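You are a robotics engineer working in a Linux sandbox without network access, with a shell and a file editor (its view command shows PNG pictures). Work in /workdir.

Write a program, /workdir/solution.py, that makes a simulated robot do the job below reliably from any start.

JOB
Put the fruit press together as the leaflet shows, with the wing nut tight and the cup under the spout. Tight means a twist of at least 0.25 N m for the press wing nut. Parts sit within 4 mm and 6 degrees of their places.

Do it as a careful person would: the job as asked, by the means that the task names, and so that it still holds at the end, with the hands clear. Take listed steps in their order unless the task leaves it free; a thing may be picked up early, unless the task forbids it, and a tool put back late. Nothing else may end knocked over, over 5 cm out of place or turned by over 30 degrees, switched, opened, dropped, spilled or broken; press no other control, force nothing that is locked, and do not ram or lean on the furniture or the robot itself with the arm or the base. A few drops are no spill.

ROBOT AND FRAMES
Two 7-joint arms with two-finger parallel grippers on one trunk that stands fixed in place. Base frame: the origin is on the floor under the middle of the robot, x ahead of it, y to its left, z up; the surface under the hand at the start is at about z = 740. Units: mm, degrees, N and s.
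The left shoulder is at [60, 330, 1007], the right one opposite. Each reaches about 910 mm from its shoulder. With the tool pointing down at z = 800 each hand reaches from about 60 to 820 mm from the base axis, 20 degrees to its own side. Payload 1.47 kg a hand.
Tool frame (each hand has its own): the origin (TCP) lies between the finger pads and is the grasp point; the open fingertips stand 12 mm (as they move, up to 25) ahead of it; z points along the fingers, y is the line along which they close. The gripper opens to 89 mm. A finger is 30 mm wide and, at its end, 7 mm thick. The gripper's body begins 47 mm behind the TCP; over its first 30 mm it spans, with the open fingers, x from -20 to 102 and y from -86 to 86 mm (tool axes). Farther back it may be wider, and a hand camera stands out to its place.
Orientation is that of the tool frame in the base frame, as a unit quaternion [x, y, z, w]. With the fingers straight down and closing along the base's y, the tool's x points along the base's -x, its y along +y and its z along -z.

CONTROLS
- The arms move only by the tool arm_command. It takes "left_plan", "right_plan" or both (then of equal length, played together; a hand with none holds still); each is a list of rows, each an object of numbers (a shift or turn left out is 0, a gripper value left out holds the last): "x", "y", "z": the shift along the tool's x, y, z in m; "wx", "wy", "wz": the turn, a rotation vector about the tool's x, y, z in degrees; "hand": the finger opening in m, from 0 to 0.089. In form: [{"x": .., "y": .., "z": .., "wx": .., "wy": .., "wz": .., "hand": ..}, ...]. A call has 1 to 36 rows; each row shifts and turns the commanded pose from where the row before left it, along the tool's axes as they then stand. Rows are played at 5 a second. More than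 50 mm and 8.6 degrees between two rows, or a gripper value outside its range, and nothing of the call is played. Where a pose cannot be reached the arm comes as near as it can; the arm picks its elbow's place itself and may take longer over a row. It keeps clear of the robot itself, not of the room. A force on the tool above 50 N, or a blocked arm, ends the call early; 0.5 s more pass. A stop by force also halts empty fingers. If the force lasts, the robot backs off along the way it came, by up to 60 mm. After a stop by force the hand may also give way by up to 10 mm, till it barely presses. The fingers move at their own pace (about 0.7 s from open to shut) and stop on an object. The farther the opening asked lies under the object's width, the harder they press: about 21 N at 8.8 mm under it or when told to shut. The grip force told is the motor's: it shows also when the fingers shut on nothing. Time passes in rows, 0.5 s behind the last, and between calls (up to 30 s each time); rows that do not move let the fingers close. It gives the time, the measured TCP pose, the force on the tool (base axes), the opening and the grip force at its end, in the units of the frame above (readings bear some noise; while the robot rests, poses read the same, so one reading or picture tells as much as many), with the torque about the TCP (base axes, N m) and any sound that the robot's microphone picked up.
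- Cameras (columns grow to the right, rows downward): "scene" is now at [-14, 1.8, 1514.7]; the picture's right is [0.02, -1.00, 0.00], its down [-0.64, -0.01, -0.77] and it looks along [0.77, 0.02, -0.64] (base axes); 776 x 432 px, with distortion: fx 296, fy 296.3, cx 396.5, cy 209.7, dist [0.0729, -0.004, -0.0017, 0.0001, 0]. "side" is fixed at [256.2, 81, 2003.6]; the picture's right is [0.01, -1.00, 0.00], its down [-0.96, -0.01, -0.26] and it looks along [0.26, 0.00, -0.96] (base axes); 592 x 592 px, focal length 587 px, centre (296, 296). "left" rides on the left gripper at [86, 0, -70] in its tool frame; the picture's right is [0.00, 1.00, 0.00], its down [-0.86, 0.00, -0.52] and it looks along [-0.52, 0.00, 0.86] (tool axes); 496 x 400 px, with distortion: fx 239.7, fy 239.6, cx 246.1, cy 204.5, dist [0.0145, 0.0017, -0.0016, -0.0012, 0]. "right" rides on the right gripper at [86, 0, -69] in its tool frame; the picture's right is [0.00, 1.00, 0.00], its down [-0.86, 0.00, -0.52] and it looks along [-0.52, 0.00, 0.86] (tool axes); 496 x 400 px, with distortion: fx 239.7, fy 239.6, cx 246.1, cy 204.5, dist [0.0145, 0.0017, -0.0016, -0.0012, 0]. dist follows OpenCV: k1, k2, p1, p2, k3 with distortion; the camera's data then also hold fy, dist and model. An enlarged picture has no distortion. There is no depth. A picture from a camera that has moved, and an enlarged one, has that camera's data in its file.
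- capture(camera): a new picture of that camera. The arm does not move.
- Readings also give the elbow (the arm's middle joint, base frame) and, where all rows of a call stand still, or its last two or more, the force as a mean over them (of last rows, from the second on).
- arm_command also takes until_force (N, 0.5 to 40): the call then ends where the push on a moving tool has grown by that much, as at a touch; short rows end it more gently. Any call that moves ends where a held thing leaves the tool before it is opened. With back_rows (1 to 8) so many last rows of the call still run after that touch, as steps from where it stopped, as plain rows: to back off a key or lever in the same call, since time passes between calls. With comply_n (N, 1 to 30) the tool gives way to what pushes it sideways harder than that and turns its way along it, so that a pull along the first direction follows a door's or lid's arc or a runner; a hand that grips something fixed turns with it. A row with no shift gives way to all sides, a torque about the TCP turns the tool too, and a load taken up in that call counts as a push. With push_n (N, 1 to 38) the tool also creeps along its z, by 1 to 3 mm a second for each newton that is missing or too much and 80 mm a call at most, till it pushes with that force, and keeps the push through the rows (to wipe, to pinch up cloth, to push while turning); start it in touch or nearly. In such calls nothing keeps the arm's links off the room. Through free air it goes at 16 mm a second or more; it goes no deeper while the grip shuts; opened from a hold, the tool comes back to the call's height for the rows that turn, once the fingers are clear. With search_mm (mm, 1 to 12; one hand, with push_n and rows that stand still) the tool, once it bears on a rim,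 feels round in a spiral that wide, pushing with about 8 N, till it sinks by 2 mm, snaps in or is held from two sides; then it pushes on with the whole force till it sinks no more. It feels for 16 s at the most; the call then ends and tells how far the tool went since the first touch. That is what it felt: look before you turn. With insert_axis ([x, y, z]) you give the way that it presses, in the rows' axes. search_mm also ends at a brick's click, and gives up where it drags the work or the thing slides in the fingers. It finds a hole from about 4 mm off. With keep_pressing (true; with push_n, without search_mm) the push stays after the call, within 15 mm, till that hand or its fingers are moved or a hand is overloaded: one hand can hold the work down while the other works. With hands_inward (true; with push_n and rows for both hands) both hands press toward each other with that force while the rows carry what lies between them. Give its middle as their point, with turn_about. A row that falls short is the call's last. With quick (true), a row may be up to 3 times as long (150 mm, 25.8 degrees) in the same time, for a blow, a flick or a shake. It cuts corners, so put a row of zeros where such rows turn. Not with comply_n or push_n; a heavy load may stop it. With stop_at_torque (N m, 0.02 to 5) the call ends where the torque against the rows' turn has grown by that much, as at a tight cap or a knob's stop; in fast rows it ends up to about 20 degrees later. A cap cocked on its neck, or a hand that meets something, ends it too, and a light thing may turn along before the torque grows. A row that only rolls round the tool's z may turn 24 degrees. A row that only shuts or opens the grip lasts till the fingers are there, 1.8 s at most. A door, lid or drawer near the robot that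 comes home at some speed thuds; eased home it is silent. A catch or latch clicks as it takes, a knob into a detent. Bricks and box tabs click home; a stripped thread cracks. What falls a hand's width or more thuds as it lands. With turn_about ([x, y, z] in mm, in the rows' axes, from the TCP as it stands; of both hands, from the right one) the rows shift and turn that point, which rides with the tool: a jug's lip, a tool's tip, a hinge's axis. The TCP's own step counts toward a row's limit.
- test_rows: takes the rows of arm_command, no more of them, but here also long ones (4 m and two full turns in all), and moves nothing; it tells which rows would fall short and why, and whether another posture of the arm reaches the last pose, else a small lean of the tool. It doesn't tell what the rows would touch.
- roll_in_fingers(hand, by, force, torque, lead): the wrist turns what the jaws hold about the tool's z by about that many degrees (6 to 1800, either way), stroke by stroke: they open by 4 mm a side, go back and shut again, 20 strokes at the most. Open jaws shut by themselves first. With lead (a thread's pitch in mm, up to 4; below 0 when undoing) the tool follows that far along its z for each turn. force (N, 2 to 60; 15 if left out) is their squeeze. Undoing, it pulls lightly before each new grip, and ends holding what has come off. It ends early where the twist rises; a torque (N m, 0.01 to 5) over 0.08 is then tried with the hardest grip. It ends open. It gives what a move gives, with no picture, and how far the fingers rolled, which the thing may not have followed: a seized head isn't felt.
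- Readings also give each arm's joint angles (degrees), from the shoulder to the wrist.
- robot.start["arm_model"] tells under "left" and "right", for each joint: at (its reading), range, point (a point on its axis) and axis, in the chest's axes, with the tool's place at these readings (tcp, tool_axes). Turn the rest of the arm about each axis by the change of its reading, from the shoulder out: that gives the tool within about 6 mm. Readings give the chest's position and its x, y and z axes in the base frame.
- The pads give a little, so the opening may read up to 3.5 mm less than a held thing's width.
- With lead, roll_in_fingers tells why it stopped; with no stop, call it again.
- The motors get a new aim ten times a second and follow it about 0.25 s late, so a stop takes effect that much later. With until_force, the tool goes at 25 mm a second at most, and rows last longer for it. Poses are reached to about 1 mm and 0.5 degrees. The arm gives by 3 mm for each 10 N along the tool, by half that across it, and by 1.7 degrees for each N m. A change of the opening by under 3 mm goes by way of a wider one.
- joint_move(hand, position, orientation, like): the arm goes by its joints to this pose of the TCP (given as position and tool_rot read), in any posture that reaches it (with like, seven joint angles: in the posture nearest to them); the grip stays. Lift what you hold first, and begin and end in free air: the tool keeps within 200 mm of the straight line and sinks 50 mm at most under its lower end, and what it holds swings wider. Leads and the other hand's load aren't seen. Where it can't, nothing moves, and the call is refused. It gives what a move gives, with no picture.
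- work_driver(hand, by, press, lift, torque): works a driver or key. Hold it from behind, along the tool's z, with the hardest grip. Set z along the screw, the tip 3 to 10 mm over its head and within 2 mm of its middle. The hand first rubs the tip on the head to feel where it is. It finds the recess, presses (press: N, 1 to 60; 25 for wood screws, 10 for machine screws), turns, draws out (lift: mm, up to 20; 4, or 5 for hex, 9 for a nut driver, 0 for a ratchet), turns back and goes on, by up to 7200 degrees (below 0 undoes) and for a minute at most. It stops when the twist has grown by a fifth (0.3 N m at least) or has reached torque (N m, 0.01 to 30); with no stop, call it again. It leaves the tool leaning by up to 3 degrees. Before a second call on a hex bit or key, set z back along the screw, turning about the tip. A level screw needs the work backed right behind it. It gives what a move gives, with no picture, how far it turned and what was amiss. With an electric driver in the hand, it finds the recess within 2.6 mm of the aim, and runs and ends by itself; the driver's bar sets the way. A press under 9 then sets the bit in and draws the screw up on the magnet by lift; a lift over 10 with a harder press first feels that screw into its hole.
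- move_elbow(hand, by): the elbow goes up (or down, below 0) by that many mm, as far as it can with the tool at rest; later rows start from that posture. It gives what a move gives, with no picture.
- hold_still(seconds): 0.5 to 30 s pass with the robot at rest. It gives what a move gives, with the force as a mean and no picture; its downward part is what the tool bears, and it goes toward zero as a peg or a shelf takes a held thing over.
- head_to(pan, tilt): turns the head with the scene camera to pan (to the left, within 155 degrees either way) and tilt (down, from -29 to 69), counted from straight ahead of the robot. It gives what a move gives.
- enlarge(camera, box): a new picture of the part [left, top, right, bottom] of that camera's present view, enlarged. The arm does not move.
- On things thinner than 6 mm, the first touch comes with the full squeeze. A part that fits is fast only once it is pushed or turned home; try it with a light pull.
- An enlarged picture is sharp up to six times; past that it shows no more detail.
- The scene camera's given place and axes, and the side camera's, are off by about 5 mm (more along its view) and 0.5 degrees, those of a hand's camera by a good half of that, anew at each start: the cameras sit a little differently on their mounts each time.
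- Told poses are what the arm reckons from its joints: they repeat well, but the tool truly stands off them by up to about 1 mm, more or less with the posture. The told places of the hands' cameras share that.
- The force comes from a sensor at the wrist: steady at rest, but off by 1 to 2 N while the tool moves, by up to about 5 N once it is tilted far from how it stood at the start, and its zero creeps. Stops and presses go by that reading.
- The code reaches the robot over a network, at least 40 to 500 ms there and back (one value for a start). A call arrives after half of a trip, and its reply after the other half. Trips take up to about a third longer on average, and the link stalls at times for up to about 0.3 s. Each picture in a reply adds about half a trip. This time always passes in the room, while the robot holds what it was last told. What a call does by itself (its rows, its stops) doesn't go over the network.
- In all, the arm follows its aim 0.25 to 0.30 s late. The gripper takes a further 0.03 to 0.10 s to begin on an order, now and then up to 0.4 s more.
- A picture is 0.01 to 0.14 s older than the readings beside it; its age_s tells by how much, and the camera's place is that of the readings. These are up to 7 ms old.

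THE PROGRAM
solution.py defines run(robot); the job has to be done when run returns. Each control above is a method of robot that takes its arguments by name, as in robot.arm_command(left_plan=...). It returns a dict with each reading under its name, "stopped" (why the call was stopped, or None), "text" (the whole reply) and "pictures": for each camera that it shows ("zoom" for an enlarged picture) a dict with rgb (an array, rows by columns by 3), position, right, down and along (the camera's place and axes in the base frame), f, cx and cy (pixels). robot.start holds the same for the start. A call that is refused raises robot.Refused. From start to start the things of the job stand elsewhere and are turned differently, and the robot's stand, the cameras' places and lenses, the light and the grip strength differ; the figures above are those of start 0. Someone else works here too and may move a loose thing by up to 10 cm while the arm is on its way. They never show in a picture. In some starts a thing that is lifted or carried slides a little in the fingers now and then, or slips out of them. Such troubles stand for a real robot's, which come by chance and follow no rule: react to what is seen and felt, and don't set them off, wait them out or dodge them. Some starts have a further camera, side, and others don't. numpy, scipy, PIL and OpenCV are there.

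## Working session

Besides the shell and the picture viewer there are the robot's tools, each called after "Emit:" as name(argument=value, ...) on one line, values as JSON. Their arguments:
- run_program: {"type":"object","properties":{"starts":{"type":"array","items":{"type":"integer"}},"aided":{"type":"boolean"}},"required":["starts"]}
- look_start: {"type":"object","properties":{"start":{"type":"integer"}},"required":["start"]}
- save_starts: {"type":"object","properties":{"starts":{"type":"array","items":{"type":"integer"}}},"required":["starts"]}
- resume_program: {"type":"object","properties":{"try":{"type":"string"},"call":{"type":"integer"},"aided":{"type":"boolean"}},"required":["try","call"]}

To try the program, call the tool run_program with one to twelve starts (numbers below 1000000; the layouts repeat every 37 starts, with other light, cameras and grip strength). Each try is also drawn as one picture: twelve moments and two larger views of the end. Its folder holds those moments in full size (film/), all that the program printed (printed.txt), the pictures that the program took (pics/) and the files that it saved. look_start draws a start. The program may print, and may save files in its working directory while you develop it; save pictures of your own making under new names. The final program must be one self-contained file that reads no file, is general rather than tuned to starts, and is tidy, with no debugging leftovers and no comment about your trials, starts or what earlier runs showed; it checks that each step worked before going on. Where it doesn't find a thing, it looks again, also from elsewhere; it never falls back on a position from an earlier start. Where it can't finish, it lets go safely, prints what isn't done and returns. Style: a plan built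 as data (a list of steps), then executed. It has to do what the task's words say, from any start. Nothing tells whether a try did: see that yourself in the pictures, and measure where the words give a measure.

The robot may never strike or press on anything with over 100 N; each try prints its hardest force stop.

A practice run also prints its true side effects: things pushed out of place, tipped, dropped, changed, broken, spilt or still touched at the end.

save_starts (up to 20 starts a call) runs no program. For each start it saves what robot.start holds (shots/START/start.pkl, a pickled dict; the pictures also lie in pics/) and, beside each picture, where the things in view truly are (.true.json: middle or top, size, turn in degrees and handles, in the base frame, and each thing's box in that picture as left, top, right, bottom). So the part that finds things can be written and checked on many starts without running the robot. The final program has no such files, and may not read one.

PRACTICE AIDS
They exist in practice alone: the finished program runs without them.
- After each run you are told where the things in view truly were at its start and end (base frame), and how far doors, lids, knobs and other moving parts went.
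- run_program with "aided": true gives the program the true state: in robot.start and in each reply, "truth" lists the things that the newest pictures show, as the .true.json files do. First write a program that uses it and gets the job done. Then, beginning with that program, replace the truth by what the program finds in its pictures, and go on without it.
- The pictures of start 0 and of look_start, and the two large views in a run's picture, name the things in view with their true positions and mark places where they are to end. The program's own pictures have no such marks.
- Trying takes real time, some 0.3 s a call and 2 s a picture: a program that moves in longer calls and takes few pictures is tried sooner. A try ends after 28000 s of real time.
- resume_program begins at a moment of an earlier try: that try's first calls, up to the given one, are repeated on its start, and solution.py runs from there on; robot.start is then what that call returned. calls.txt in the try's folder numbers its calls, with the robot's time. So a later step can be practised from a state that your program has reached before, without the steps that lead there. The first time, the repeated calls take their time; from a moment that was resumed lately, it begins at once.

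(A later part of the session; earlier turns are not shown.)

```bash
cd /workdir && wc -l src/*.py dev/*.py && cat dev/mk.sh
```

```text
   103 src/a_head.py
    90 src/b_room.py
   258 src/c_view.py
   148 src/c_z_shapes.py
   147 src/c_zz_strays.py
   304 src/d_arm.py
   274 src/e_bench.py
   320 src/f_job.py
   271 src/g_steps.py
    42 dev/drop.py
    15 dev/drops.py
    71 dev/dry.py
     3 dev/drysteps.py
    33 dev/e.py
    15 dev/layouts.py
    12 dev/lib.py
    53 dev/log.py
    22 dev/pics.py
    23 dev/shape.py
     5 dev/st.py
     5 dev/sub.py
    28 dev/vt.py
    77 dev/xcore.py
  2319 total
#!/bin/bash
# dev/mk.sh runfile [statefile]
cd /workdir
cat src/[a-z]_*.py dev/log.py > solution.py
if [ -n "$2" ]; then python3 - "$2" >> solution.py <<'P'
import sys,base64,zlib,re
print('STATE = %r\nSTATE_N = %s'%(base64.b64encode(zlib.compress(open(sys.argv[1],'rb').read())),re.search(r'state_(\d+)',sys.argv[1]).group(1)))
P
else echo "STATE = None" >> solution.py; fi
cat $1 >> solution.py
python3 -m py_compile solution.py
```

```bash
cd /workdir && cat src/a_head.py src/b_room.py src/c_view.py
```

```text
"""Puts the fruit press together in the order of its leaflet.

Lengths are in mm and angles in degrees, in the robot's base frame. A pose is an array
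[x, y, z, yaw, lean, roll]: yaw is the heading of the tool's x (the camera's side), lean tips the
hand's body toward that side, and roll turns it about its x. With both zero the tool points down.
"""
import itertools
import math
from collections.abc import Callable, Sequence
from dataclasses import dataclass, field

import cv2
import numpy as np
from scipy.ndimage import gaussian_filter1d
from scipy.optimize import least_squares
from scipy.spatial.transform import Rotation

TABLE = 740.0
BOARD_TOP = 756.0
TRAY_FLOOR = 816.0
POCKET_TOP = 834.0
POCKET_RADIUS = 70.0
SPINDLE_TOP = 975.0
HOOP_FOOT = 919.0
NUT_START = 969.5
NUT_SEAT = 958.0
PITCH = 2.0
CUP_DISTANCE = 145.0
UP = np.array([0.0, 0.0, 1.0])


class Trouble(Exception):
    """An action did not have the result that it should have."""


# ---------------------------------------------------------------------------- geometry

def wrap(angle, period=360.0):
    return (angle + period / 2) % period - period / 2


def heading(angle):
    angle = np.radians(angle)
    return np.stack([np.cos(angle), np.sin(angle), np.zeros_like(angle)], -1)


def bearing(vector):
    return np.degrees(np.arctan2(vector[..., 1], vector[..., 0]))


def length(vector):
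    return np.linalg.norm(vector, axis=-1)


def unit(vector):
    return vector / np.maximum(length(vector), 1e-9)[..., None]


def dot(a, b):
    return (a * b).sum(-1)


def square_to(vector, axis):
    return unit(vector - dot(vector, axis)[..., None] * axis)


def at(place, z):
    return np.array([place[0], place[1], z], float)


def pose_of(position, yaw=0.0, lean=0.0):
    return np.array([*position, yaw, lean, 0.0], float)


def moved(pose, shift):
    return pose + np.r_[shift, 0.0, 0.0, 0.0]


def axes_of(pose):
    """The tool's axes, as columns, for one pose or for many."""
    return Rotation.from_euler("ZYX", pose[..., 3:] + [0, 0, 180], degrees=True).as_matrix()


def tipped(pose, tilt, pivot):
    """The pose turned about the pivot by a rotation vector of the base frame."""
    if not np.any(tilt):
        return pose
    turn = Rotation.from_rotvec(tilt, degrees=True)
    angles = (turn * Rotation.from_matrix(axes_of(pose))).as_euler("ZYX", degrees=True) - [0, 0, 180]
    return np.r_[pivot + turn.apply(pose[:3] - pivot), pose[3:] + wrap(angles - pose[3:])]


def sweep(first, last, step):
    """Evenly spaced values up to the last, the first left out."""
    return np.linspace(first, last, 1 + max(1, math.ceil(abs(last - first) / step)))[1:]


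def between(start, end, step, turn):
    """Poses along a straight move, its start left out."""
    change = end - start
    count = max(1, math.ceil(max(length(change[:3]) / step, np.abs(change[3:]).sum() / turn)))
    return start + np.arange(1, count + 1)[:, None] / count * change


# ---------------------------------------------------------------------------- shapes and room

def loft(*sections, spacing=18.0):
    """Points on a solid with rectangular sections (z, x from, x to, y from, y to)."""
    points = []
    for first, last in itertools.pairwise(np.array(sections, float)):
        layers = math.ceil(abs(last[0] - first[0]) / spacing) + 1
        for z, x0, x1, y0, y1 in np.linspace(first, last, layers):
            xs = np.linspace(x0, x1, math.ceil(abs(x1 - x0) / spacing) + 1)
            ys = np.linspace(y0, y1, math.ceil(abs(y1 - y0) / spacing) + 1)
            points += [(x, y, z) for x in xs for y in ys if x in (x0, x1) or y in (y0, y1)]
    return np.array(points)


HAND_BODY = np.vstack([
    loft((-48, -19, 27, -50, 50), (-100, -30, 33, -50, 50), (-192, -37, 37, -46, 46), spacing=26),
    loft((-83, -56, -32, -16, 16), (-122, -56, -32, -16, 16)),
    loft((-68, 88, 98, -14, 14), (-84, 76, 110, -14, 14), (-100, 84, 102, -14, 14)),
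    [(x, 0, -48) for x in (-8, 4, 16)] + [(50, 0, -112), (66, 0, -101)],
])


def fingertip(opening):
    """How far the fingertips stand ahead of the TCP."""
    return math.sqrt(55 ** 2 - (opening / 2 - 8.6) ** 2) - 29.7


def hand_points(opening):
    gap, tip = opening / 2, fingertip(opening)
    finger = np.vstack([
        loft((tip, -16, 16, gap, gap + 7), (tip - 10, -16, 16, gap, gap + 14),
             (tip - 46, -16, 16, gap, gap + 18)),
        loft((tip - 46, -7, 7, gap + 18, gap + 20), (-36 - gap * 0.76, -7, 7, 50, 53 + gap * 0.74)),
    ])
    return np.vstack([HAND_BODY, finger, finger * [1, -1, 1]])


@dataclass
class Prism:
    """An upright obstacle: a rectangle of these half sides, grown by a radius."""
    place: np.ndarray
    top: float
    radius: float = 0.0
    half: tuple = (0.0, 0.0)
    yaw: float = 0.0

    def distance(self, points):
        x, y = points[..., 0] - self.place[0], points[..., 1] - self.place[1]
        cos, sin, _ = heading(self.yaw)
        along = np.maximum(np.abs(x * cos + y * sin) - self.half[0], 0)
        across = np.maximum(np.abs(y * cos - x * sin) - self.half[1], 0)
        beside, above = np.hypot(along, across) - self.radius, points[..., 2] - self.top
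        return np.where(above > 0, np.hypot(np.maximum(beside, 0), above), np.maximum(beside, above))


@dataclass
class Leaflet:
    """The leaflet, which leans back from its foot line; yaw is the way that it leans."""
    place: np.ndarray
    yaw: float
    half_width: float = 230.0
    top: float = 1005.0

    def distance(self, points):
        offset = points - at(self.place, TABLE)
        ahead = offset @ (0.5 * UP - 0.866 * heading(self.yaw))
        beside = np.abs(offset @ heading(self.yaw + 90)) - self.half_width
        return np.maximum(np.maximum(ahead, beside), points[..., 2] - self.top)


@dataclass
class Room:
    """What the arms have to keep clear of, by name."""
    things: dict = field(default_factory=dict)
    wall: float = -math.inf

    def clearance(self, points, radii, ignore=()):
        """The least gap for each set of balls (points: poses by balls by 3)."""
        gap = points[..., 1] - self.wall
        if "table" not in ignore:
            gap = np.minimum(gap, points[..., 2] - TABLE)
        gap = gap - radii
        low = (points[..., 2] - radii).min(0)
        for name, solids in self.things.items():
            for solid in solids if name not in ignore else ():
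                near = low < solid.top + 40
                gap[:, near] = np.minimum(gap[:, near], solid.distance(points[:, near]) - radii[near])
        return np.minimum(gap.min(-1), 40.0)


# ---------------------------------------------------------------------------- pictures

class View:
    """A picture with the camera that took it."""

    def __init__(self, picture, mount=None):
        self.image = np.log(np.ascontiguousarray(picture["rgb"], np.float32) + 12)
        self.size = np.array(self.image.shape[1::-1])
        tint = (self.image - self.image.mean(-1, keepdims=True)).reshape(-1, 3)
        greyish = tint[length(tint) < 0.2]
        if len(greyish):
            self.image -= np.median(greyish, axis=0)
        self.focal = np.array([picture["f"], picture.get("fy", picture["f"])])
        self.centre = np.array([picture["cx"], picture["cy"]])
        self.distortion = picture.get("dist")
        axes = np.array([picture["right"], picture["down"], picture["along"]], float).T
        self.told = np.array(picture["position"], float), Rotation.from_matrix(axes).as_matrix()
        self.remount(np.zeros(6) if mount is None else mount)

    def remount(self, mount):
        """Corrects the told camera by a shift and a turn along its own axes."""
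        eye, axes = self.told
        self.eye = eye + axes @ mount[:3]
        self.axes = axes @ Rotation.from_rotvec(mount[3:], degrees=True).as_matrix()

    def project(self, points):
        local = (points - self.eye) @ self.axes
        depth = np.maximum(local[..., 2], 1e-3)
        x, y = np.clip(local[..., 0] / depth, -3, 3), np.clip(local[..., 1] / depth, -3, 3)
        if self.distortion is not None:
            k1, k2, p1, p2 = self.distortion[:4]
            r2 = x * x + y * y
            gain = 1 + k1 * r2 + k2 * r2 * r2
            x, y = (x * gain + 2 * p1 * x * y + p2 * (r2 + 2 * x * x),
                    y * gain + p1 * (r2 + 2 * y * y) + 2 * p2 * x * y)
        return np.stack([x, y], -1) * self.focal + self.centre

    def shows(self, points, border=2):
        pixels = self.project(points)
        return ((pixels >= border) & (pixels <= self.size - 1 - border)).all(-1)

    def grain(self, point):
        """The size of a pixel at that point."""
        return float(length(point - self.eye) / self.focal[0])

    def colours(self, points, blur=0.0):
        """Logarithmic, white-balanced colours at a grid of points."""
        pixels = self.project(points).astype(np.float32)
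        image = cv2.GaussianBlur(self.image, (0, 0), blur) if blur > 0.5 else self.image
        return cv2.remap(image, pixels[..., 0], pixels[..., 1], cv2.INTER_LINEAR,
                         borderMode=cv2.BORDER_REPLICATE)

    def box_round(self, points):
        """A box for enlarge that holds these points."""
        pixels = np.clip(self.project(points), 0, self.size)
        half = self.size * np.clip((np.ptp(pixels, axis=0) / self.size).max(), 1 / 6, 1) / 2
        middle = np.clip((pixels.max(0) + pixels.min(0)) / 2, half, self.size - half)
        return [int(round(edge)) for edge in (*(middle - half), *(middle + half))]


# An outline is an array of edge points, one a row: point, tangent, normal and shade. The shade is
# the change of colour to expect along the normal. A placing is an array [x, y, z, yaw, pitch, roll]
# of a part's foot, upright at zero.

ANY = np.zeros(3)
LIGHTER = np.array([0.4, 0.35, 0.25])
REDDER = np.array([0.8, -0.1, -0.7])
DARKER, GREYER = -LIGHTER, -REDDER


def circle(radius, z, shade=ANY, spacing=3.0):
    angles = np.linspace(0, 360, int(np.clip(2 * np.pi * radius / spacing, 24, 90)), endpoint=False)
    out = heading(angles)
    return np.c_[radius * out + z * UP, heading(angles + 90), out, np.tile(shade, (len(out), 1))]


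def band(inner, outer, z):
    return np.vstack([circle(radius, z) for radius in np.linspace(inner, outer, 4)])


def line(start, end, normal, shade=ANY, spacing=4.0):
    start, end = np.array(start, float), np.array(end, float)
    points = np.linspace(start, end, max(2, round(length(end - start) / spacing) + 1))
    return np.c_[points, np.tile([*unit(end - start), *normal, *shade], (len(points), 1))]


def rectangle(half_x, half_y, z, shade=ANY, corner=2.5, spacing=3.0, end_spacing=None):
    x, y = half_x - corner, half_y - corner
    return np.vstack([edge for s in (1, -1) for edge in (
        line((-x, s * half_y, z), (x, s * half_y, z), (0, s, 0), shade, spacing),
        line((s * half_x, -y, z), (s * half_x, y, z), (s, 0, 0), shade, end_spacing or spacing))])


def facing(edges, eye):
    """The edges whose wall is turned toward the eye."""
    return edges[dot(edges[:, 6:9], unit(eye - edges[:, :3])) > 0.06]


def averted(edges, eye):
    return edges[dot(edges[:, 6:9], unit(eye - edges[:, :3])) <= 0.06]


def placing_of(place, z=TABLE, yaw=0.0):
    return np.array([place[0], place[1], z, yaw, 0.0, 0.0])


def turn_of(placing):
    return Rotation.from_euler("ZYX", placing[3:], degrees=True).as_matrix()


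def placed(edges, placing):
    turn = turn_of(placing).T
    return np.c_[edges[:, :3] @ turn + placing[:3], edges[:, 3:6] @ turn, edges[:, 6:9] @ turn, edges[:, 9:]]


def seen_from(outline, placing, view):
    """The part's edges, in its own frame, that this view should show."""
    edges = outline((view.eye - placing[:3]) @ turn_of(placing))
    return edges[view.shows(placed(edges, placing)[:, :3], border=5)]


def trace(view, edges, span):
    """For each edge point, the ray (camera axes) to the clearest edge near it, and its contrast."""
    points, tangents, normals, shades = edges[:, :3], edges[:, 3:6], edges[:, 6:9], edges[:, None, 9:]
    width = max(view.grain(points.mean(0)), span / 10)
    across = np.arange(-math.ceil(2 * span / width) - 5, math.ceil(2 * span / width) + 6) * width / 2
    colours = np.mean([view.colours((points + along * tangents)[:, None] + across[:, None] * normals[:, None])
                       for along in np.linspace(-1.2, 1.2, 5)], axis=0)
    slope = gaussian_filter1d(colours, 1.8, axis=1, order=1)[:, 4:-4] * 4.5
    across = across[4:-4]
    contrast = np.where(shades.any(-1), dot(shades, slope), length(slope) / math.sqrt(3))
    before, middle, after = contrast[:, :-2], contrast[:, 1:-1], contrast[:, 2:]
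    peaks = np.where((middle >= before) & (middle > after), np.maximum(middle, 0), 0)
    best = np.arange(len(edges)), np.argmax(np.sqrt(peaks) * np.exp(-(across[1:-1] / span) ** 2), axis=1)
    bend = np.minimum(before[best] + after[best] - 2 * middle[best], -1e-6)
    offset = across[1:-1][best[1]] + np.clip((before[best] - after[best]) / (2 * bend), -1, 1) * width / 2
    return unit(points + offset[:, None] * normals - view.eye) @ view.axes, peaks[best]


def fit(views, outline, guess, freedom, spans=(3.0, 1.5, 0.8), mount=None):
    """Fits an outline to the pictures.

    freedom tells how far the placing may be off, along its own heading and in its angles. With
    mount, the views' camera mount is fitted too. Gives the placing, the share of the edges that
    were found in place, and the mount.
    """
    scale = np.r_[freedom, np.zeros(6) if mount is None else (2.5, 2.5, 3.5, 0.35, 0.35, 0.35)]
    free = scale > 0
    flat = turn_of(guess * [1, 1, 1, 1, 0, 0])

    def unpack(values):
        change = np.zeros(12)
        change[free] = values * scale[free]
        for view in views if mount is not None else ():
            view.remount(mount + change[6:])
        return guess + np.r_[flat @ change[:3], change[3:6]], change[6:]

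    def misses(values, matches):
        placing, gaps = unpack(values)[0], []
        for view, edges, rays in matches:
            edges = placed(edges, placing)
            gaps.append(dot(edges[:, :3] - view.eye, unit(np.cross(rays @ view.axes.T, edges[:, 3:6]))))
        return np.concatenate(gaps)

    def errors(values, matches, span):
        gaps = misses(values, matches) / (0.3 * span)
        return np.r_[np.sign(gaps) * np.sqrt(np.log1p(gaps ** 2)), values]

    values = np.zeros(free.sum())
    for span in spans:
        placing, matches, expected = unpack(values)[0], [], 0
        for view in views:
            edges = seen_from(outline, placing, view)
            expected += len(edges)
            if len(edges):
                rays, contrast = trace(view, placed(edges, placing), span)
                matches.append((view, edges[contrast > 0.04], rays[contrast > 0.04]))
        if sum(len(edges) for _, edges, _ in matches) < 12:
            return guess, 0.0, mount
        values = least_squares(errors, values, args=(matches, span), max_nfev=25).x
    share = (np.abs(misses(values, matches)) < 0.5).sum() / expected
    placing, change = unpack(values)
    return placing, share, None if mount is None else mount + change


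def best_fit(view, outline, guess, freedom, spans, shifts):
    """The placing and share of the best of the fits that start on a grid round the guess."""
    starts = [guess + np.r_[turn_of(guess) @ [x, y, 0], 0, 0, 0] for x in shifts for y in shifts]
    return max((fit([view], outline, start, freedom, spans)[:2] for start in starts), key=lambda found: found[1])


def ramp(value, zero, one):
    return np.clip((value - zero) / (one - zero), 0, 1)


def layers_of(colours, surround, blur=0.7, faint=0.003):
    """From 0 to 1, how far each pixel has a colour or stands out from its surround; and its edges,
    as a vector at twice the angle of their normal."""
    warmth, redness = colours[..., 0] - colours[..., 2], colours[..., 0] - colours[..., 1]
    hue, light = redness / np.maximum(warmth, 0.1), colours.mean(-1)
    relief = light - cv2.blur(light, (round(surround),) * 2)
    red = ramp(redness, 0.4, 0.7) * ramp(hue, 0.65, 0.85)
    wood = ramp(warmth, 0.25, 0.5) * (1 - red)
    dx, dy = np.gradient(cv2.GaussianBlur(colours, (0, 0), blur), axis=(0, 1))
    power = dot(dx, dx) + dot(dy, dy) + faint
    return {"red": red, "wood": wood, "pale": wood * ramp(hue, 0.5, 0.4), "brown": wood * ramp(hue, 0.4, 0.5),
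            "grey": ramp(np.ptp(colours, axis=-1), 0.45, 0.25),
            "dark": ramp(relief, -0.25, -0.65), "bright": ramp(relief, 0.03, 0.22),
            "square": (dot(dx, dx) - dot(dy, dy)) / power, "skew": 2 * dot(dx, dy) / power}


class Plan:
    """A view redrawn from above at one height, as layers that marks can be slid over."""

    def __init__(self, view, centre, z, half, step):
        xs, ys = (np.arange(-reach, reach + step, step) for reach in np.broadcast_to(half, 2))
        self.points = np.stack(np.broadcast_arrays(centre[0] + xs[:, None], centre[1] + ys, z), -1)
        self.step = step
        self.seen = view.shows(self.points)
        self.layers = layers_of(view.colours(self.points, 0.5 * step / view.grain(at(centre, z))), 110 / step)

    def total(self, layer, marks, weights=1.0):
        """At each place, the sum of a layer over these marks, set off from that place."""
        if layer == "edge":
            double = 2 * np.radians(bearing(marks[:, 6:9]))
            return self.total("square", marks, np.cos(double)) + self.total("skew", marks, np.sin(double))
        values = 1 - self.layers[layer[4:]] if layer.startswith("not ") else self.layers[layer]
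        cells = np.round(marks[:, :2] / self.step).astype(int)
        reach = np.abs(cells).max(0)
        kernel = np.zeros(2 * reach + 1, np.float32)
        np.add.at(kernel, tuple((cells + reach).T), weights)
        return cv2.filter2D((values * self.seen).astype(np.float32), -1, kernel, borderType=cv2.BORDER_CONSTANT)


def sightings(view, shape, centre, half, z=TABLE, strictness=1.0):
    """The placings near the centre at which the view shows the shape's marks, with their scores."""
    size = max(length(marks[:, :2]).max() for _, marks in shape.marks)
    step = max(2.0, size / 55)
    levels = {level for _, marks in shape.marks for level in marks[:, 2].round()}
    plans = {level: Plan(view, centre, z + level, np.add(half, size), step) for level in levels}
    scores = []
    for yaw in shape.yaws:
        score = 1.0
        for layer, marks in shape.marks:
            turned, heights = placed(marks, placing_of((0, 0), 0, yaw)), marks[:, 2].round()
            total = sum(plans[level].total(layer, turned[heights == level]) for level in set(heights))
            score = score * np.maximum(total / len(marks), 0)
        scores.append(score)
    points, best = next(iter(plans.values())).points[..., :2], np.max(scores, axis=0)
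    best *= (np.abs(points - centre[:2]) <= half).all(-1)
    found = []
    while best.max() > strictness * shape.least_score:
        cell = np.unravel_index(best.argmax(), best.shape)
        yaw = shape.yaws[np.argmax([score[cell] for score in scores])]
        found.append((best[cell], placing_of(points[cell], z, yaw)))
        best *= length(points - points[cell]) > 1.5 * shape.radius
    return found
```

```bash
cd /workdir && cat src/c_z_shapes.py src/c_zz_strays.py
```

```text
# ---------------------------------------------------------------------------- the things

@dataclass
class Shape:
    """A thing's size and looks: an outline to measure it by, marks (layer, points) to find it by."""
    radius: float
    height: float
    outline: Callable
    marks: list
    least_score: float
    yaws: Sequence = (0.0,)
    half: tuple = (0.0, 0.0)

    def solid(self, placing):
        radius = 0.0 if any(self.half) else self.radius
        return Prism(placing, placing[2] + self.height, radius, self.half, placing[3])


def drum(radius, low, high, eye, shade=ANY):
    """The edges of an upright cylinder; the shade is that of its silhouette."""
    top = circle(radius, high, shade)
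    return np.vstack([averted(top, eye), facing(circle(radius, low, shade), eye),
                      facing(circle(radius - 0.4, high, DARKER), eye)])


def plate_outline(eye):
    return np.vstack([drum(57, 0, 15, eye, GREYER), circle(25.2, 40), circle(7.4, 40, LIGHTER, 1.5)])


def spacer_outline(eye):
    return np.vstack([drum(26, 0, 30, eye, GREYER), circle(7.2, 28, LIGHTER, 1.5)])


def hoop_outline(eye):
    inner_top, inner_foot = circle(58, 14.5, REDDER), circle(58, 0, REDDER)
    return np.vstack([drum(83, 0, 14.5, eye, GREYER), facing(inner_top, eye), averted(inner_foot, eye)])


def washer_outline(eye):
    return np.vstack([circle(22.9, 11.3), circle(9, 12.3, spacing=1.5)])


def cup_outline(eye):
    return np.vstack([circle(27.2, 52, DARKER), circle(23.5, 52, LIGHTER)])


def mark_outline(eye):
    """The black ring on the board that marks the cup's place."""
    return np.vstack([circle(28.8, 0, DARKER), circle(30.6, 0, LIGHTER)])


def nut_outline(eye):
    hub, foot = circle(16.4, 24.3, LIGHTER, 2), circle(16.4, 0, LIGHTER, 2)
    edges = [averted(hub[np.abs(hub[:, 1]) > 9], eye), facing(foot[np.abs(foot[:, 1]) > 9], eye),
             circle(7.1, 24.3, LIGHTER, 1.5)]
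    for z, seen in ((30.5, averted), (8.7, facing)):
        wings = rectangle(45.5, 4.5, z, LIGHTER, end_spacing=1.5)
        edges.append(seen(wings[np.abs(wings[:, 0]) > 20], eye))
    return np.vstack(edges)


def slat_outline(eye):
    sides = [line((14.5 * u, 5 * v, 60), (14.5 * u, 5 * v, 110), unit(np.array([u, v, 0.0])), spacing=5)
             for u in (1, -1) for v in (1, -1) if (u * eye[0] > 14.5) != (v * eye[1] > 5)]
    chamfer = rectangle(14.5, 5, 113.5, corner=1.5, spacing=2.5, end_spacing=0.9)
    chamfer = chamfer[dot(chamfer[:, 6:9] + UP, unit(eye - chamfer[:, :3])) > 0.25]
    return np.vstack([rectangle(13, 3.5, 115, corner=1.5, spacing=2.5, end_spacing=0.5), chamfer, *sides])


def rack_outline(eye):
    return np.vstack([averted(rectangle(120.8, 88.5, 19, GREYER), eye),
                      facing(rectangle(120.8, 88.5, 0, GREYER), eye)])


def ring_outline(eye):
    """The ring of pockets, the tray's rim and the spindle's tip, with the foot on the table."""
    side = np.vstack([line((79.6, -17, 94.2), (79.6, 17, 94.2), (1, 0, 0), DARKER),
                      line((60.35, -12, 94.2), (60.35, 12, 94.2), (1, 0, 0), LIGHTER)])
    return np.vstack([*(placed(side, placing_of((0, 0), 0, 30 * k)) for k in range(12)),
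                      circle(4.9, SPINDLE_TOP - TABLE, DARKER)])


def tray_outline(eye):
    return np.vstack([ring_outline(eye), averted(circle(100, 88.3, GREYER), eye)])


def leaflet_edges(grow, shade=ANY):
    heights = np.linspace(20, 240, 5)
    sides = [line((0.577 * z - 4, s * (211 + grow), z), (0.577 * z + 4, s * (211 + grow), z), (0, s, 0), shade)
             for z in heights for s in (1, -1)]
    ends = [line((0.577 * z, -200, z), (0.577 * z, 200, z), (s, 0, 0), shade, 25)
            for z, s in ((2 - grow, -1), (260 + grow, 1))]
    return np.vstack(sides + ends)


WING = line((20, 0, 24), (40, 0, 24), (0, 1, 0))
NUT_PLAN = nut_outline(1000 * UP) * [1, 1, 0, *[1] * 9] + [0, 0, 24, *[0] * 9]
BOARD_CENTRE = placing_of((37.5, 0), 0)
SHAPES = {
    "tray": Shape(100, 235, tray_outline, [
        ("red", band(15, 50, 88)), ("red", band(60, 92, 88)), ("not red", band(122, 130, 88)),
        ("edge", circle(99, 88))], 0.3),
    "board": Shape(200, 16, None, [
        ("wood", line((168, -90, 16), (168, 90, 16), (1, 0, 0))),
        ("not wood", placed(rectangle(152, 115, 16), BOARD_CENTRE)),
        ("edge", placed(rectangle(142.5, 105, 16), BOARD_CENTRE))], 0.05, range(0, 360, 2)),
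    "plate": Shape(57, 40, plate_outline, [
        ("wood", band(10, 50, 15)), ("not pale", band(10, 50, 15)), ("not wood", band(70, 76, 15)),
        ("edge", np.vstack([circle(57, 15), circle(25, 40), circle(7.5, 40)]))], 0.35),
    "spacer": Shape(26, 30, spacer_outline, [
        ("pale", band(12, 22, 30)), ("not bright", band(0, 4, 30)),
        ("edge", circle(26, 30)), ("edge", circle(8, 30))], 0.42),
    "hoop": Shape(83, 15, hoop_outline, [
        ("red", band(62, 79, 15)), ("not red", band(5, 38, 15)),
        ("edge", np.vstack([circle(83, 15), circle(58, 15)]))], 0.4),
    "washer": Shape(22.5, 12, washer_outline, [
        ("grey", band(10, 21, 12)), ("not dark", band(12, 19, 12)),
        ("edge", circle(22.3, 12)), ("edge", circle(8, 12))], 0.36),
    "cup": Shape(27, 52, cup_outline, [
        ("grey", band(5, 25, 52)), ("bright", circle(25.5, 52)),
        ("edge", np.vstack([circle(28, 52), circle(23, 52)]))], 0.55),
    "mark": Shape(31, 0, mark_outline, [
        ("dark", circle(29.7, 0)), ("not dark", circle(24, 0)), ("wood", circle(24, 0))], 0.15),
    "nut": Shape(46, 32, nut_outline, [
        ("dark", band(4, 13, 24)), ("grey", band(4, 13, 24)),
        ("dark", WING), ("dark", placed(WING, placing_of((0, 0), 0, 180))),
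        ("not dark", rectangle(58, 36, 24)), ("edge", NUT_PLAN)], 0.38, range(0, 180, 10)),
    "slat": Shape(15, 115, slat_outline, [], 1.0, half=(14.5, 5)),
    "rack": Shape(150, 22, rack_outline, [
        ("wood", np.vstack([rectangle(110, 78, 19), rectangle(60, 40, 19)])),
        ("not wood", rectangle(138, 106, 19)), ("edge", rectangle(121, 88.5, 19))],
        0.12, range(0, 180, 3), (121, 89)),
    "leaflet": Shape(230, 260, None, [
        ("bright", leaflet_edges(-8)), ("grey", leaflet_edges(-8)), ("not bright", leaflet_edges(10))],
        0.5, range(-21, 22, 3)),
}


def spot(views, shape, centre, half, z=TABLE, strictness=1.0):
    """The different placings at which the views show the shape, the clearest first."""
    found = []
    seen = [sighting for view in views for sighting in sightings(view, shape, centre, half, z, strictness)]
    for _, placing in sorted(seen, key=lambda sighting: -sighting[0]):
        if all(length(placing[:2] - other[:2]) > 1.5 * shape.radius for other in found):
            found.append(placing)
    return found


# ---------------------------------------------------------------------------- fallen parts

# A body is an array of edge points, one a row: point, tangent and the normals of the two faces.

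def block(half_x, half_y, low, high):
    half, axes, rows = np.array([half_x, half_y, (high - low) / 2]), np.eye(3), []
    for along, first, second in ((0, 1, 2), (1, 2, 0), (2, 0, 1)):
        for a, b in itertools.product((axes[first], -axes[first]), (axes[second], -axes[second])):
            count = math.ceil(half[along] / 6)
            for share in (2 * np.arange(count) + 1) / count - 1:
                point = (a + b) * (half - 0.3) + share * half * axes[along] + (low + high) / 2 * UP
                rows.append([*point, *axes[along], *a, *b])
    return np.array(rows)


def cylinder(radius, low, high):
    """With a radius below 0, the wall of a hole."""
    rows, sign = [], np.sign(radius)
    for angle in range(0, 360, 15):
        out, edge = sign * heading(angle), abs(radius) * heading(angle)
        rows += [[*edge + z * UP, *heading(angle + 90), *out, *way * UP] for z, way in ((low, -1), (high, 1))]
        if radius > 0 and high - low > 20:
            rows += [[*edge + z * UP, *UP, *heading(angle - 7.5), *heading(angle + 7.5)]
                     for z in np.linspace(low, high, 5)[1:-1]]
    return np.array(rows)


@dataclass
class Body:
    """How a part looks in any attitude: its colour, points that have that colour, and its edges."""
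    colour: str
    inside: np.ndarray
    edges: np.ndarray

    def rim(self, eyes):
        """For eyes in the part's own frame: which edges lie between a seen and a hidden face."""
        points, first, second = self.edges[:, :3], self.edges[:, 6:9], self.edges[:, 9:]
        return (eyes @ first.T > dot(points, first)) != (eyes @ second.T > dot(points, second))

    def outline(self, eye):
        edges = self.edges[self.rim(eye)]
        across = unit(np.cross(edges[:, 3:6], edges[:, :3] - eye))
        return np.c_[edges[:, :6], across, np.zeros_like(across)]


def ring_of(radius, z, count=12):
    return radius * heading(np.arange(count) * 360 / count) + z * UP


BODIES = {
    "slat": Body("pale", np.array([(x, 0, z) for x in (-11, 0, 11) for z in np.linspace(4, 111, 8)]),
                 block(14.5, 5, 0, 115)),
}


class Evidence:
    """Rates many placings of a body at once against one view."""

    def __init__(self, view, body):
        self.view, self.body = view, body
        self.colour = cv2.GaussianBlur(layers_of(view.image, 70)[body.colour], (0, 0), 1.0)
        self.edges = {}
        for blur in (3.0, 1.5, 0.8):
            layers = layers_of(view.image, 70, blur, 0.03 / blur ** 2)
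            self.edges[blur] = np.dstack([layers["square"], layers["skew"]])

    def sample(self, layer, pixels, outside):
        cells = np.clip(pixels.round().astype(int), 0, self.view.size - 1)
        values = layer[cells[..., 1], cells[..., 0]]
        values[np.abs(cells - pixels).max(-1) > 1] = outside
        return values

    def coloured(self, points):
        return self.sample(self.colour, self.view.project(points), 0.4)

    def outlined(self, feet, turns, blur):
        rim = self.body.rim(np.einsum("ni,nij->nj", self.view.eye - feet, turns))
        which, edge = np.nonzero(rim)
        points, tangents = (np.einsum("nij,nj->ni", turns[which], self.body.edges[edge, k:k + 3]) for k in (0, 3))
        pixels = self.view.project(points + feet[which])
        across, down = (self.view.project(points + feet[which] + tangents) - pixels).T
        double = 2 * np.arctan2(-down, across)
        match = dot(self.sample(self.edges[blur], pixels, 0.0), np.c_[np.cos(double), np.sin(double)])
        return np.bincount(which, np.maximum(match, -0.2), len(feet)) / rim.sum(1)


def strays(views, body, room, near, reach=170.0):
    """Likely placings, in any attitude, of a part that has fallen near this place; the best first.

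    Random guesses that have the part's colour in all views are improved step by step.
    """
    random = np.random.default_rng(0)
    evidence, middle = [Evidence(view, body) for view in views], body.inside.mean(0)

    def vacant(points):
        flat = points.reshape(-1, 1, 3)
        return room.clearance(flat, np.zeros(1), ("tray", "unseen")).reshape(points.shape[:-1]) > 0.5

    def rate(centres, turns, blur=None):
        turns = turns.as_matrix()
        feet = centres - turns @ middle
        points = feet[:, None] + body.inside @ turns.transpose(0, 2, 1)
        score = np.mean([each.coloured(points) for each in evidence], axis=(0, 2))
        if blur is None:
            return score
        outlined = np.mean([each.outlined(feet, turns, blur) for each in evidence], axis=0)
        return score * outlined * vacant(points).mean(1) ** 2

    seeds = at(near, TABLE) + random.uniform((-reach, -reach, 4), (reach, reach, 200), (400000, 3))
    colours = np.array([each.coloured(seeds) for each in evidence])
    seeds = seeds[colours.mean(0) > 0.6]
    seeds = seeds[vacant(seeds)]
    if not len(seeds):
        return []
    centres = random.choice(seeds, 60000)
    angles = np.c_[random.uniform(0, 360, len(centres)), 90 * random.integers(0, 2, (len(centres), 2))]
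    turns = Rotation.from_euler("ZYX", angles + random.normal(0, 8, angles.shape), degrees=True)
    best = np.argsort(-rate(centres, turns))[:12000]
    centres, turns = centres[best], turns[best]
    for blur, count, shift, rounds in ((3.0, 500, 4.0, 12), (1.5, 150, 2.0, 25), (0.8, 40, 0.8, 40)):
        scores = rate(centres, turns, blur)
        best = distinct(centres, scores, count)
        centres, turns, scores = centres[best], turns[best].as_quat(), scores[best]
        for _ in range(rounds):
            size = shift * random.uniform(0.2, 1.2, (len(centres), 8, 1))
            new_centres = (centres[:, None] + size * random.normal(0, (0.7, 0.7, 1.2), (len(centres), 8, 3)))
            nudges = size * random.normal(0, (1, 1, 3), (len(centres), 8, 3))
            new_turns = Rotation.from_quat(np.repeat(turns, 8, 0)) * Rotation.from_rotvec(nudges.reshape(-1, 3), True)
            new_scores = rate(new_centres.reshape(-1, 3), new_turns, blur).reshape(-1, 8)
            pick = new_scores.argmax(1)
            better = np.flatnonzero(new_scores.max(1) > scores)
            centres[better], scores[better] = new_centres[better, pick[better]], new_scores[better, pick[better]]
            turns[better] = new_turns.as_quat()[8 * better + pick[better]]
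        turns = Rotation.from_quat(turns)
    return [(scores[k], np.r_[centres[k] - turns[k].apply(middle), turns[k].as_euler("ZYX", degrees=True)])
            for k in distinct(centres, scores, 4, 25, 1)]


def distinct(centres, scores, count, cell=15.0, crowd=6):
    """The indices of the best guesses, with only a few from each neighbourhood."""
    kept = []
    for index in np.argsort(-scores):
        if len(kept) < count and (length(centres[kept] - centres[index]) < cell).sum() < crowd:
            kept.append(index)
    return kept
```

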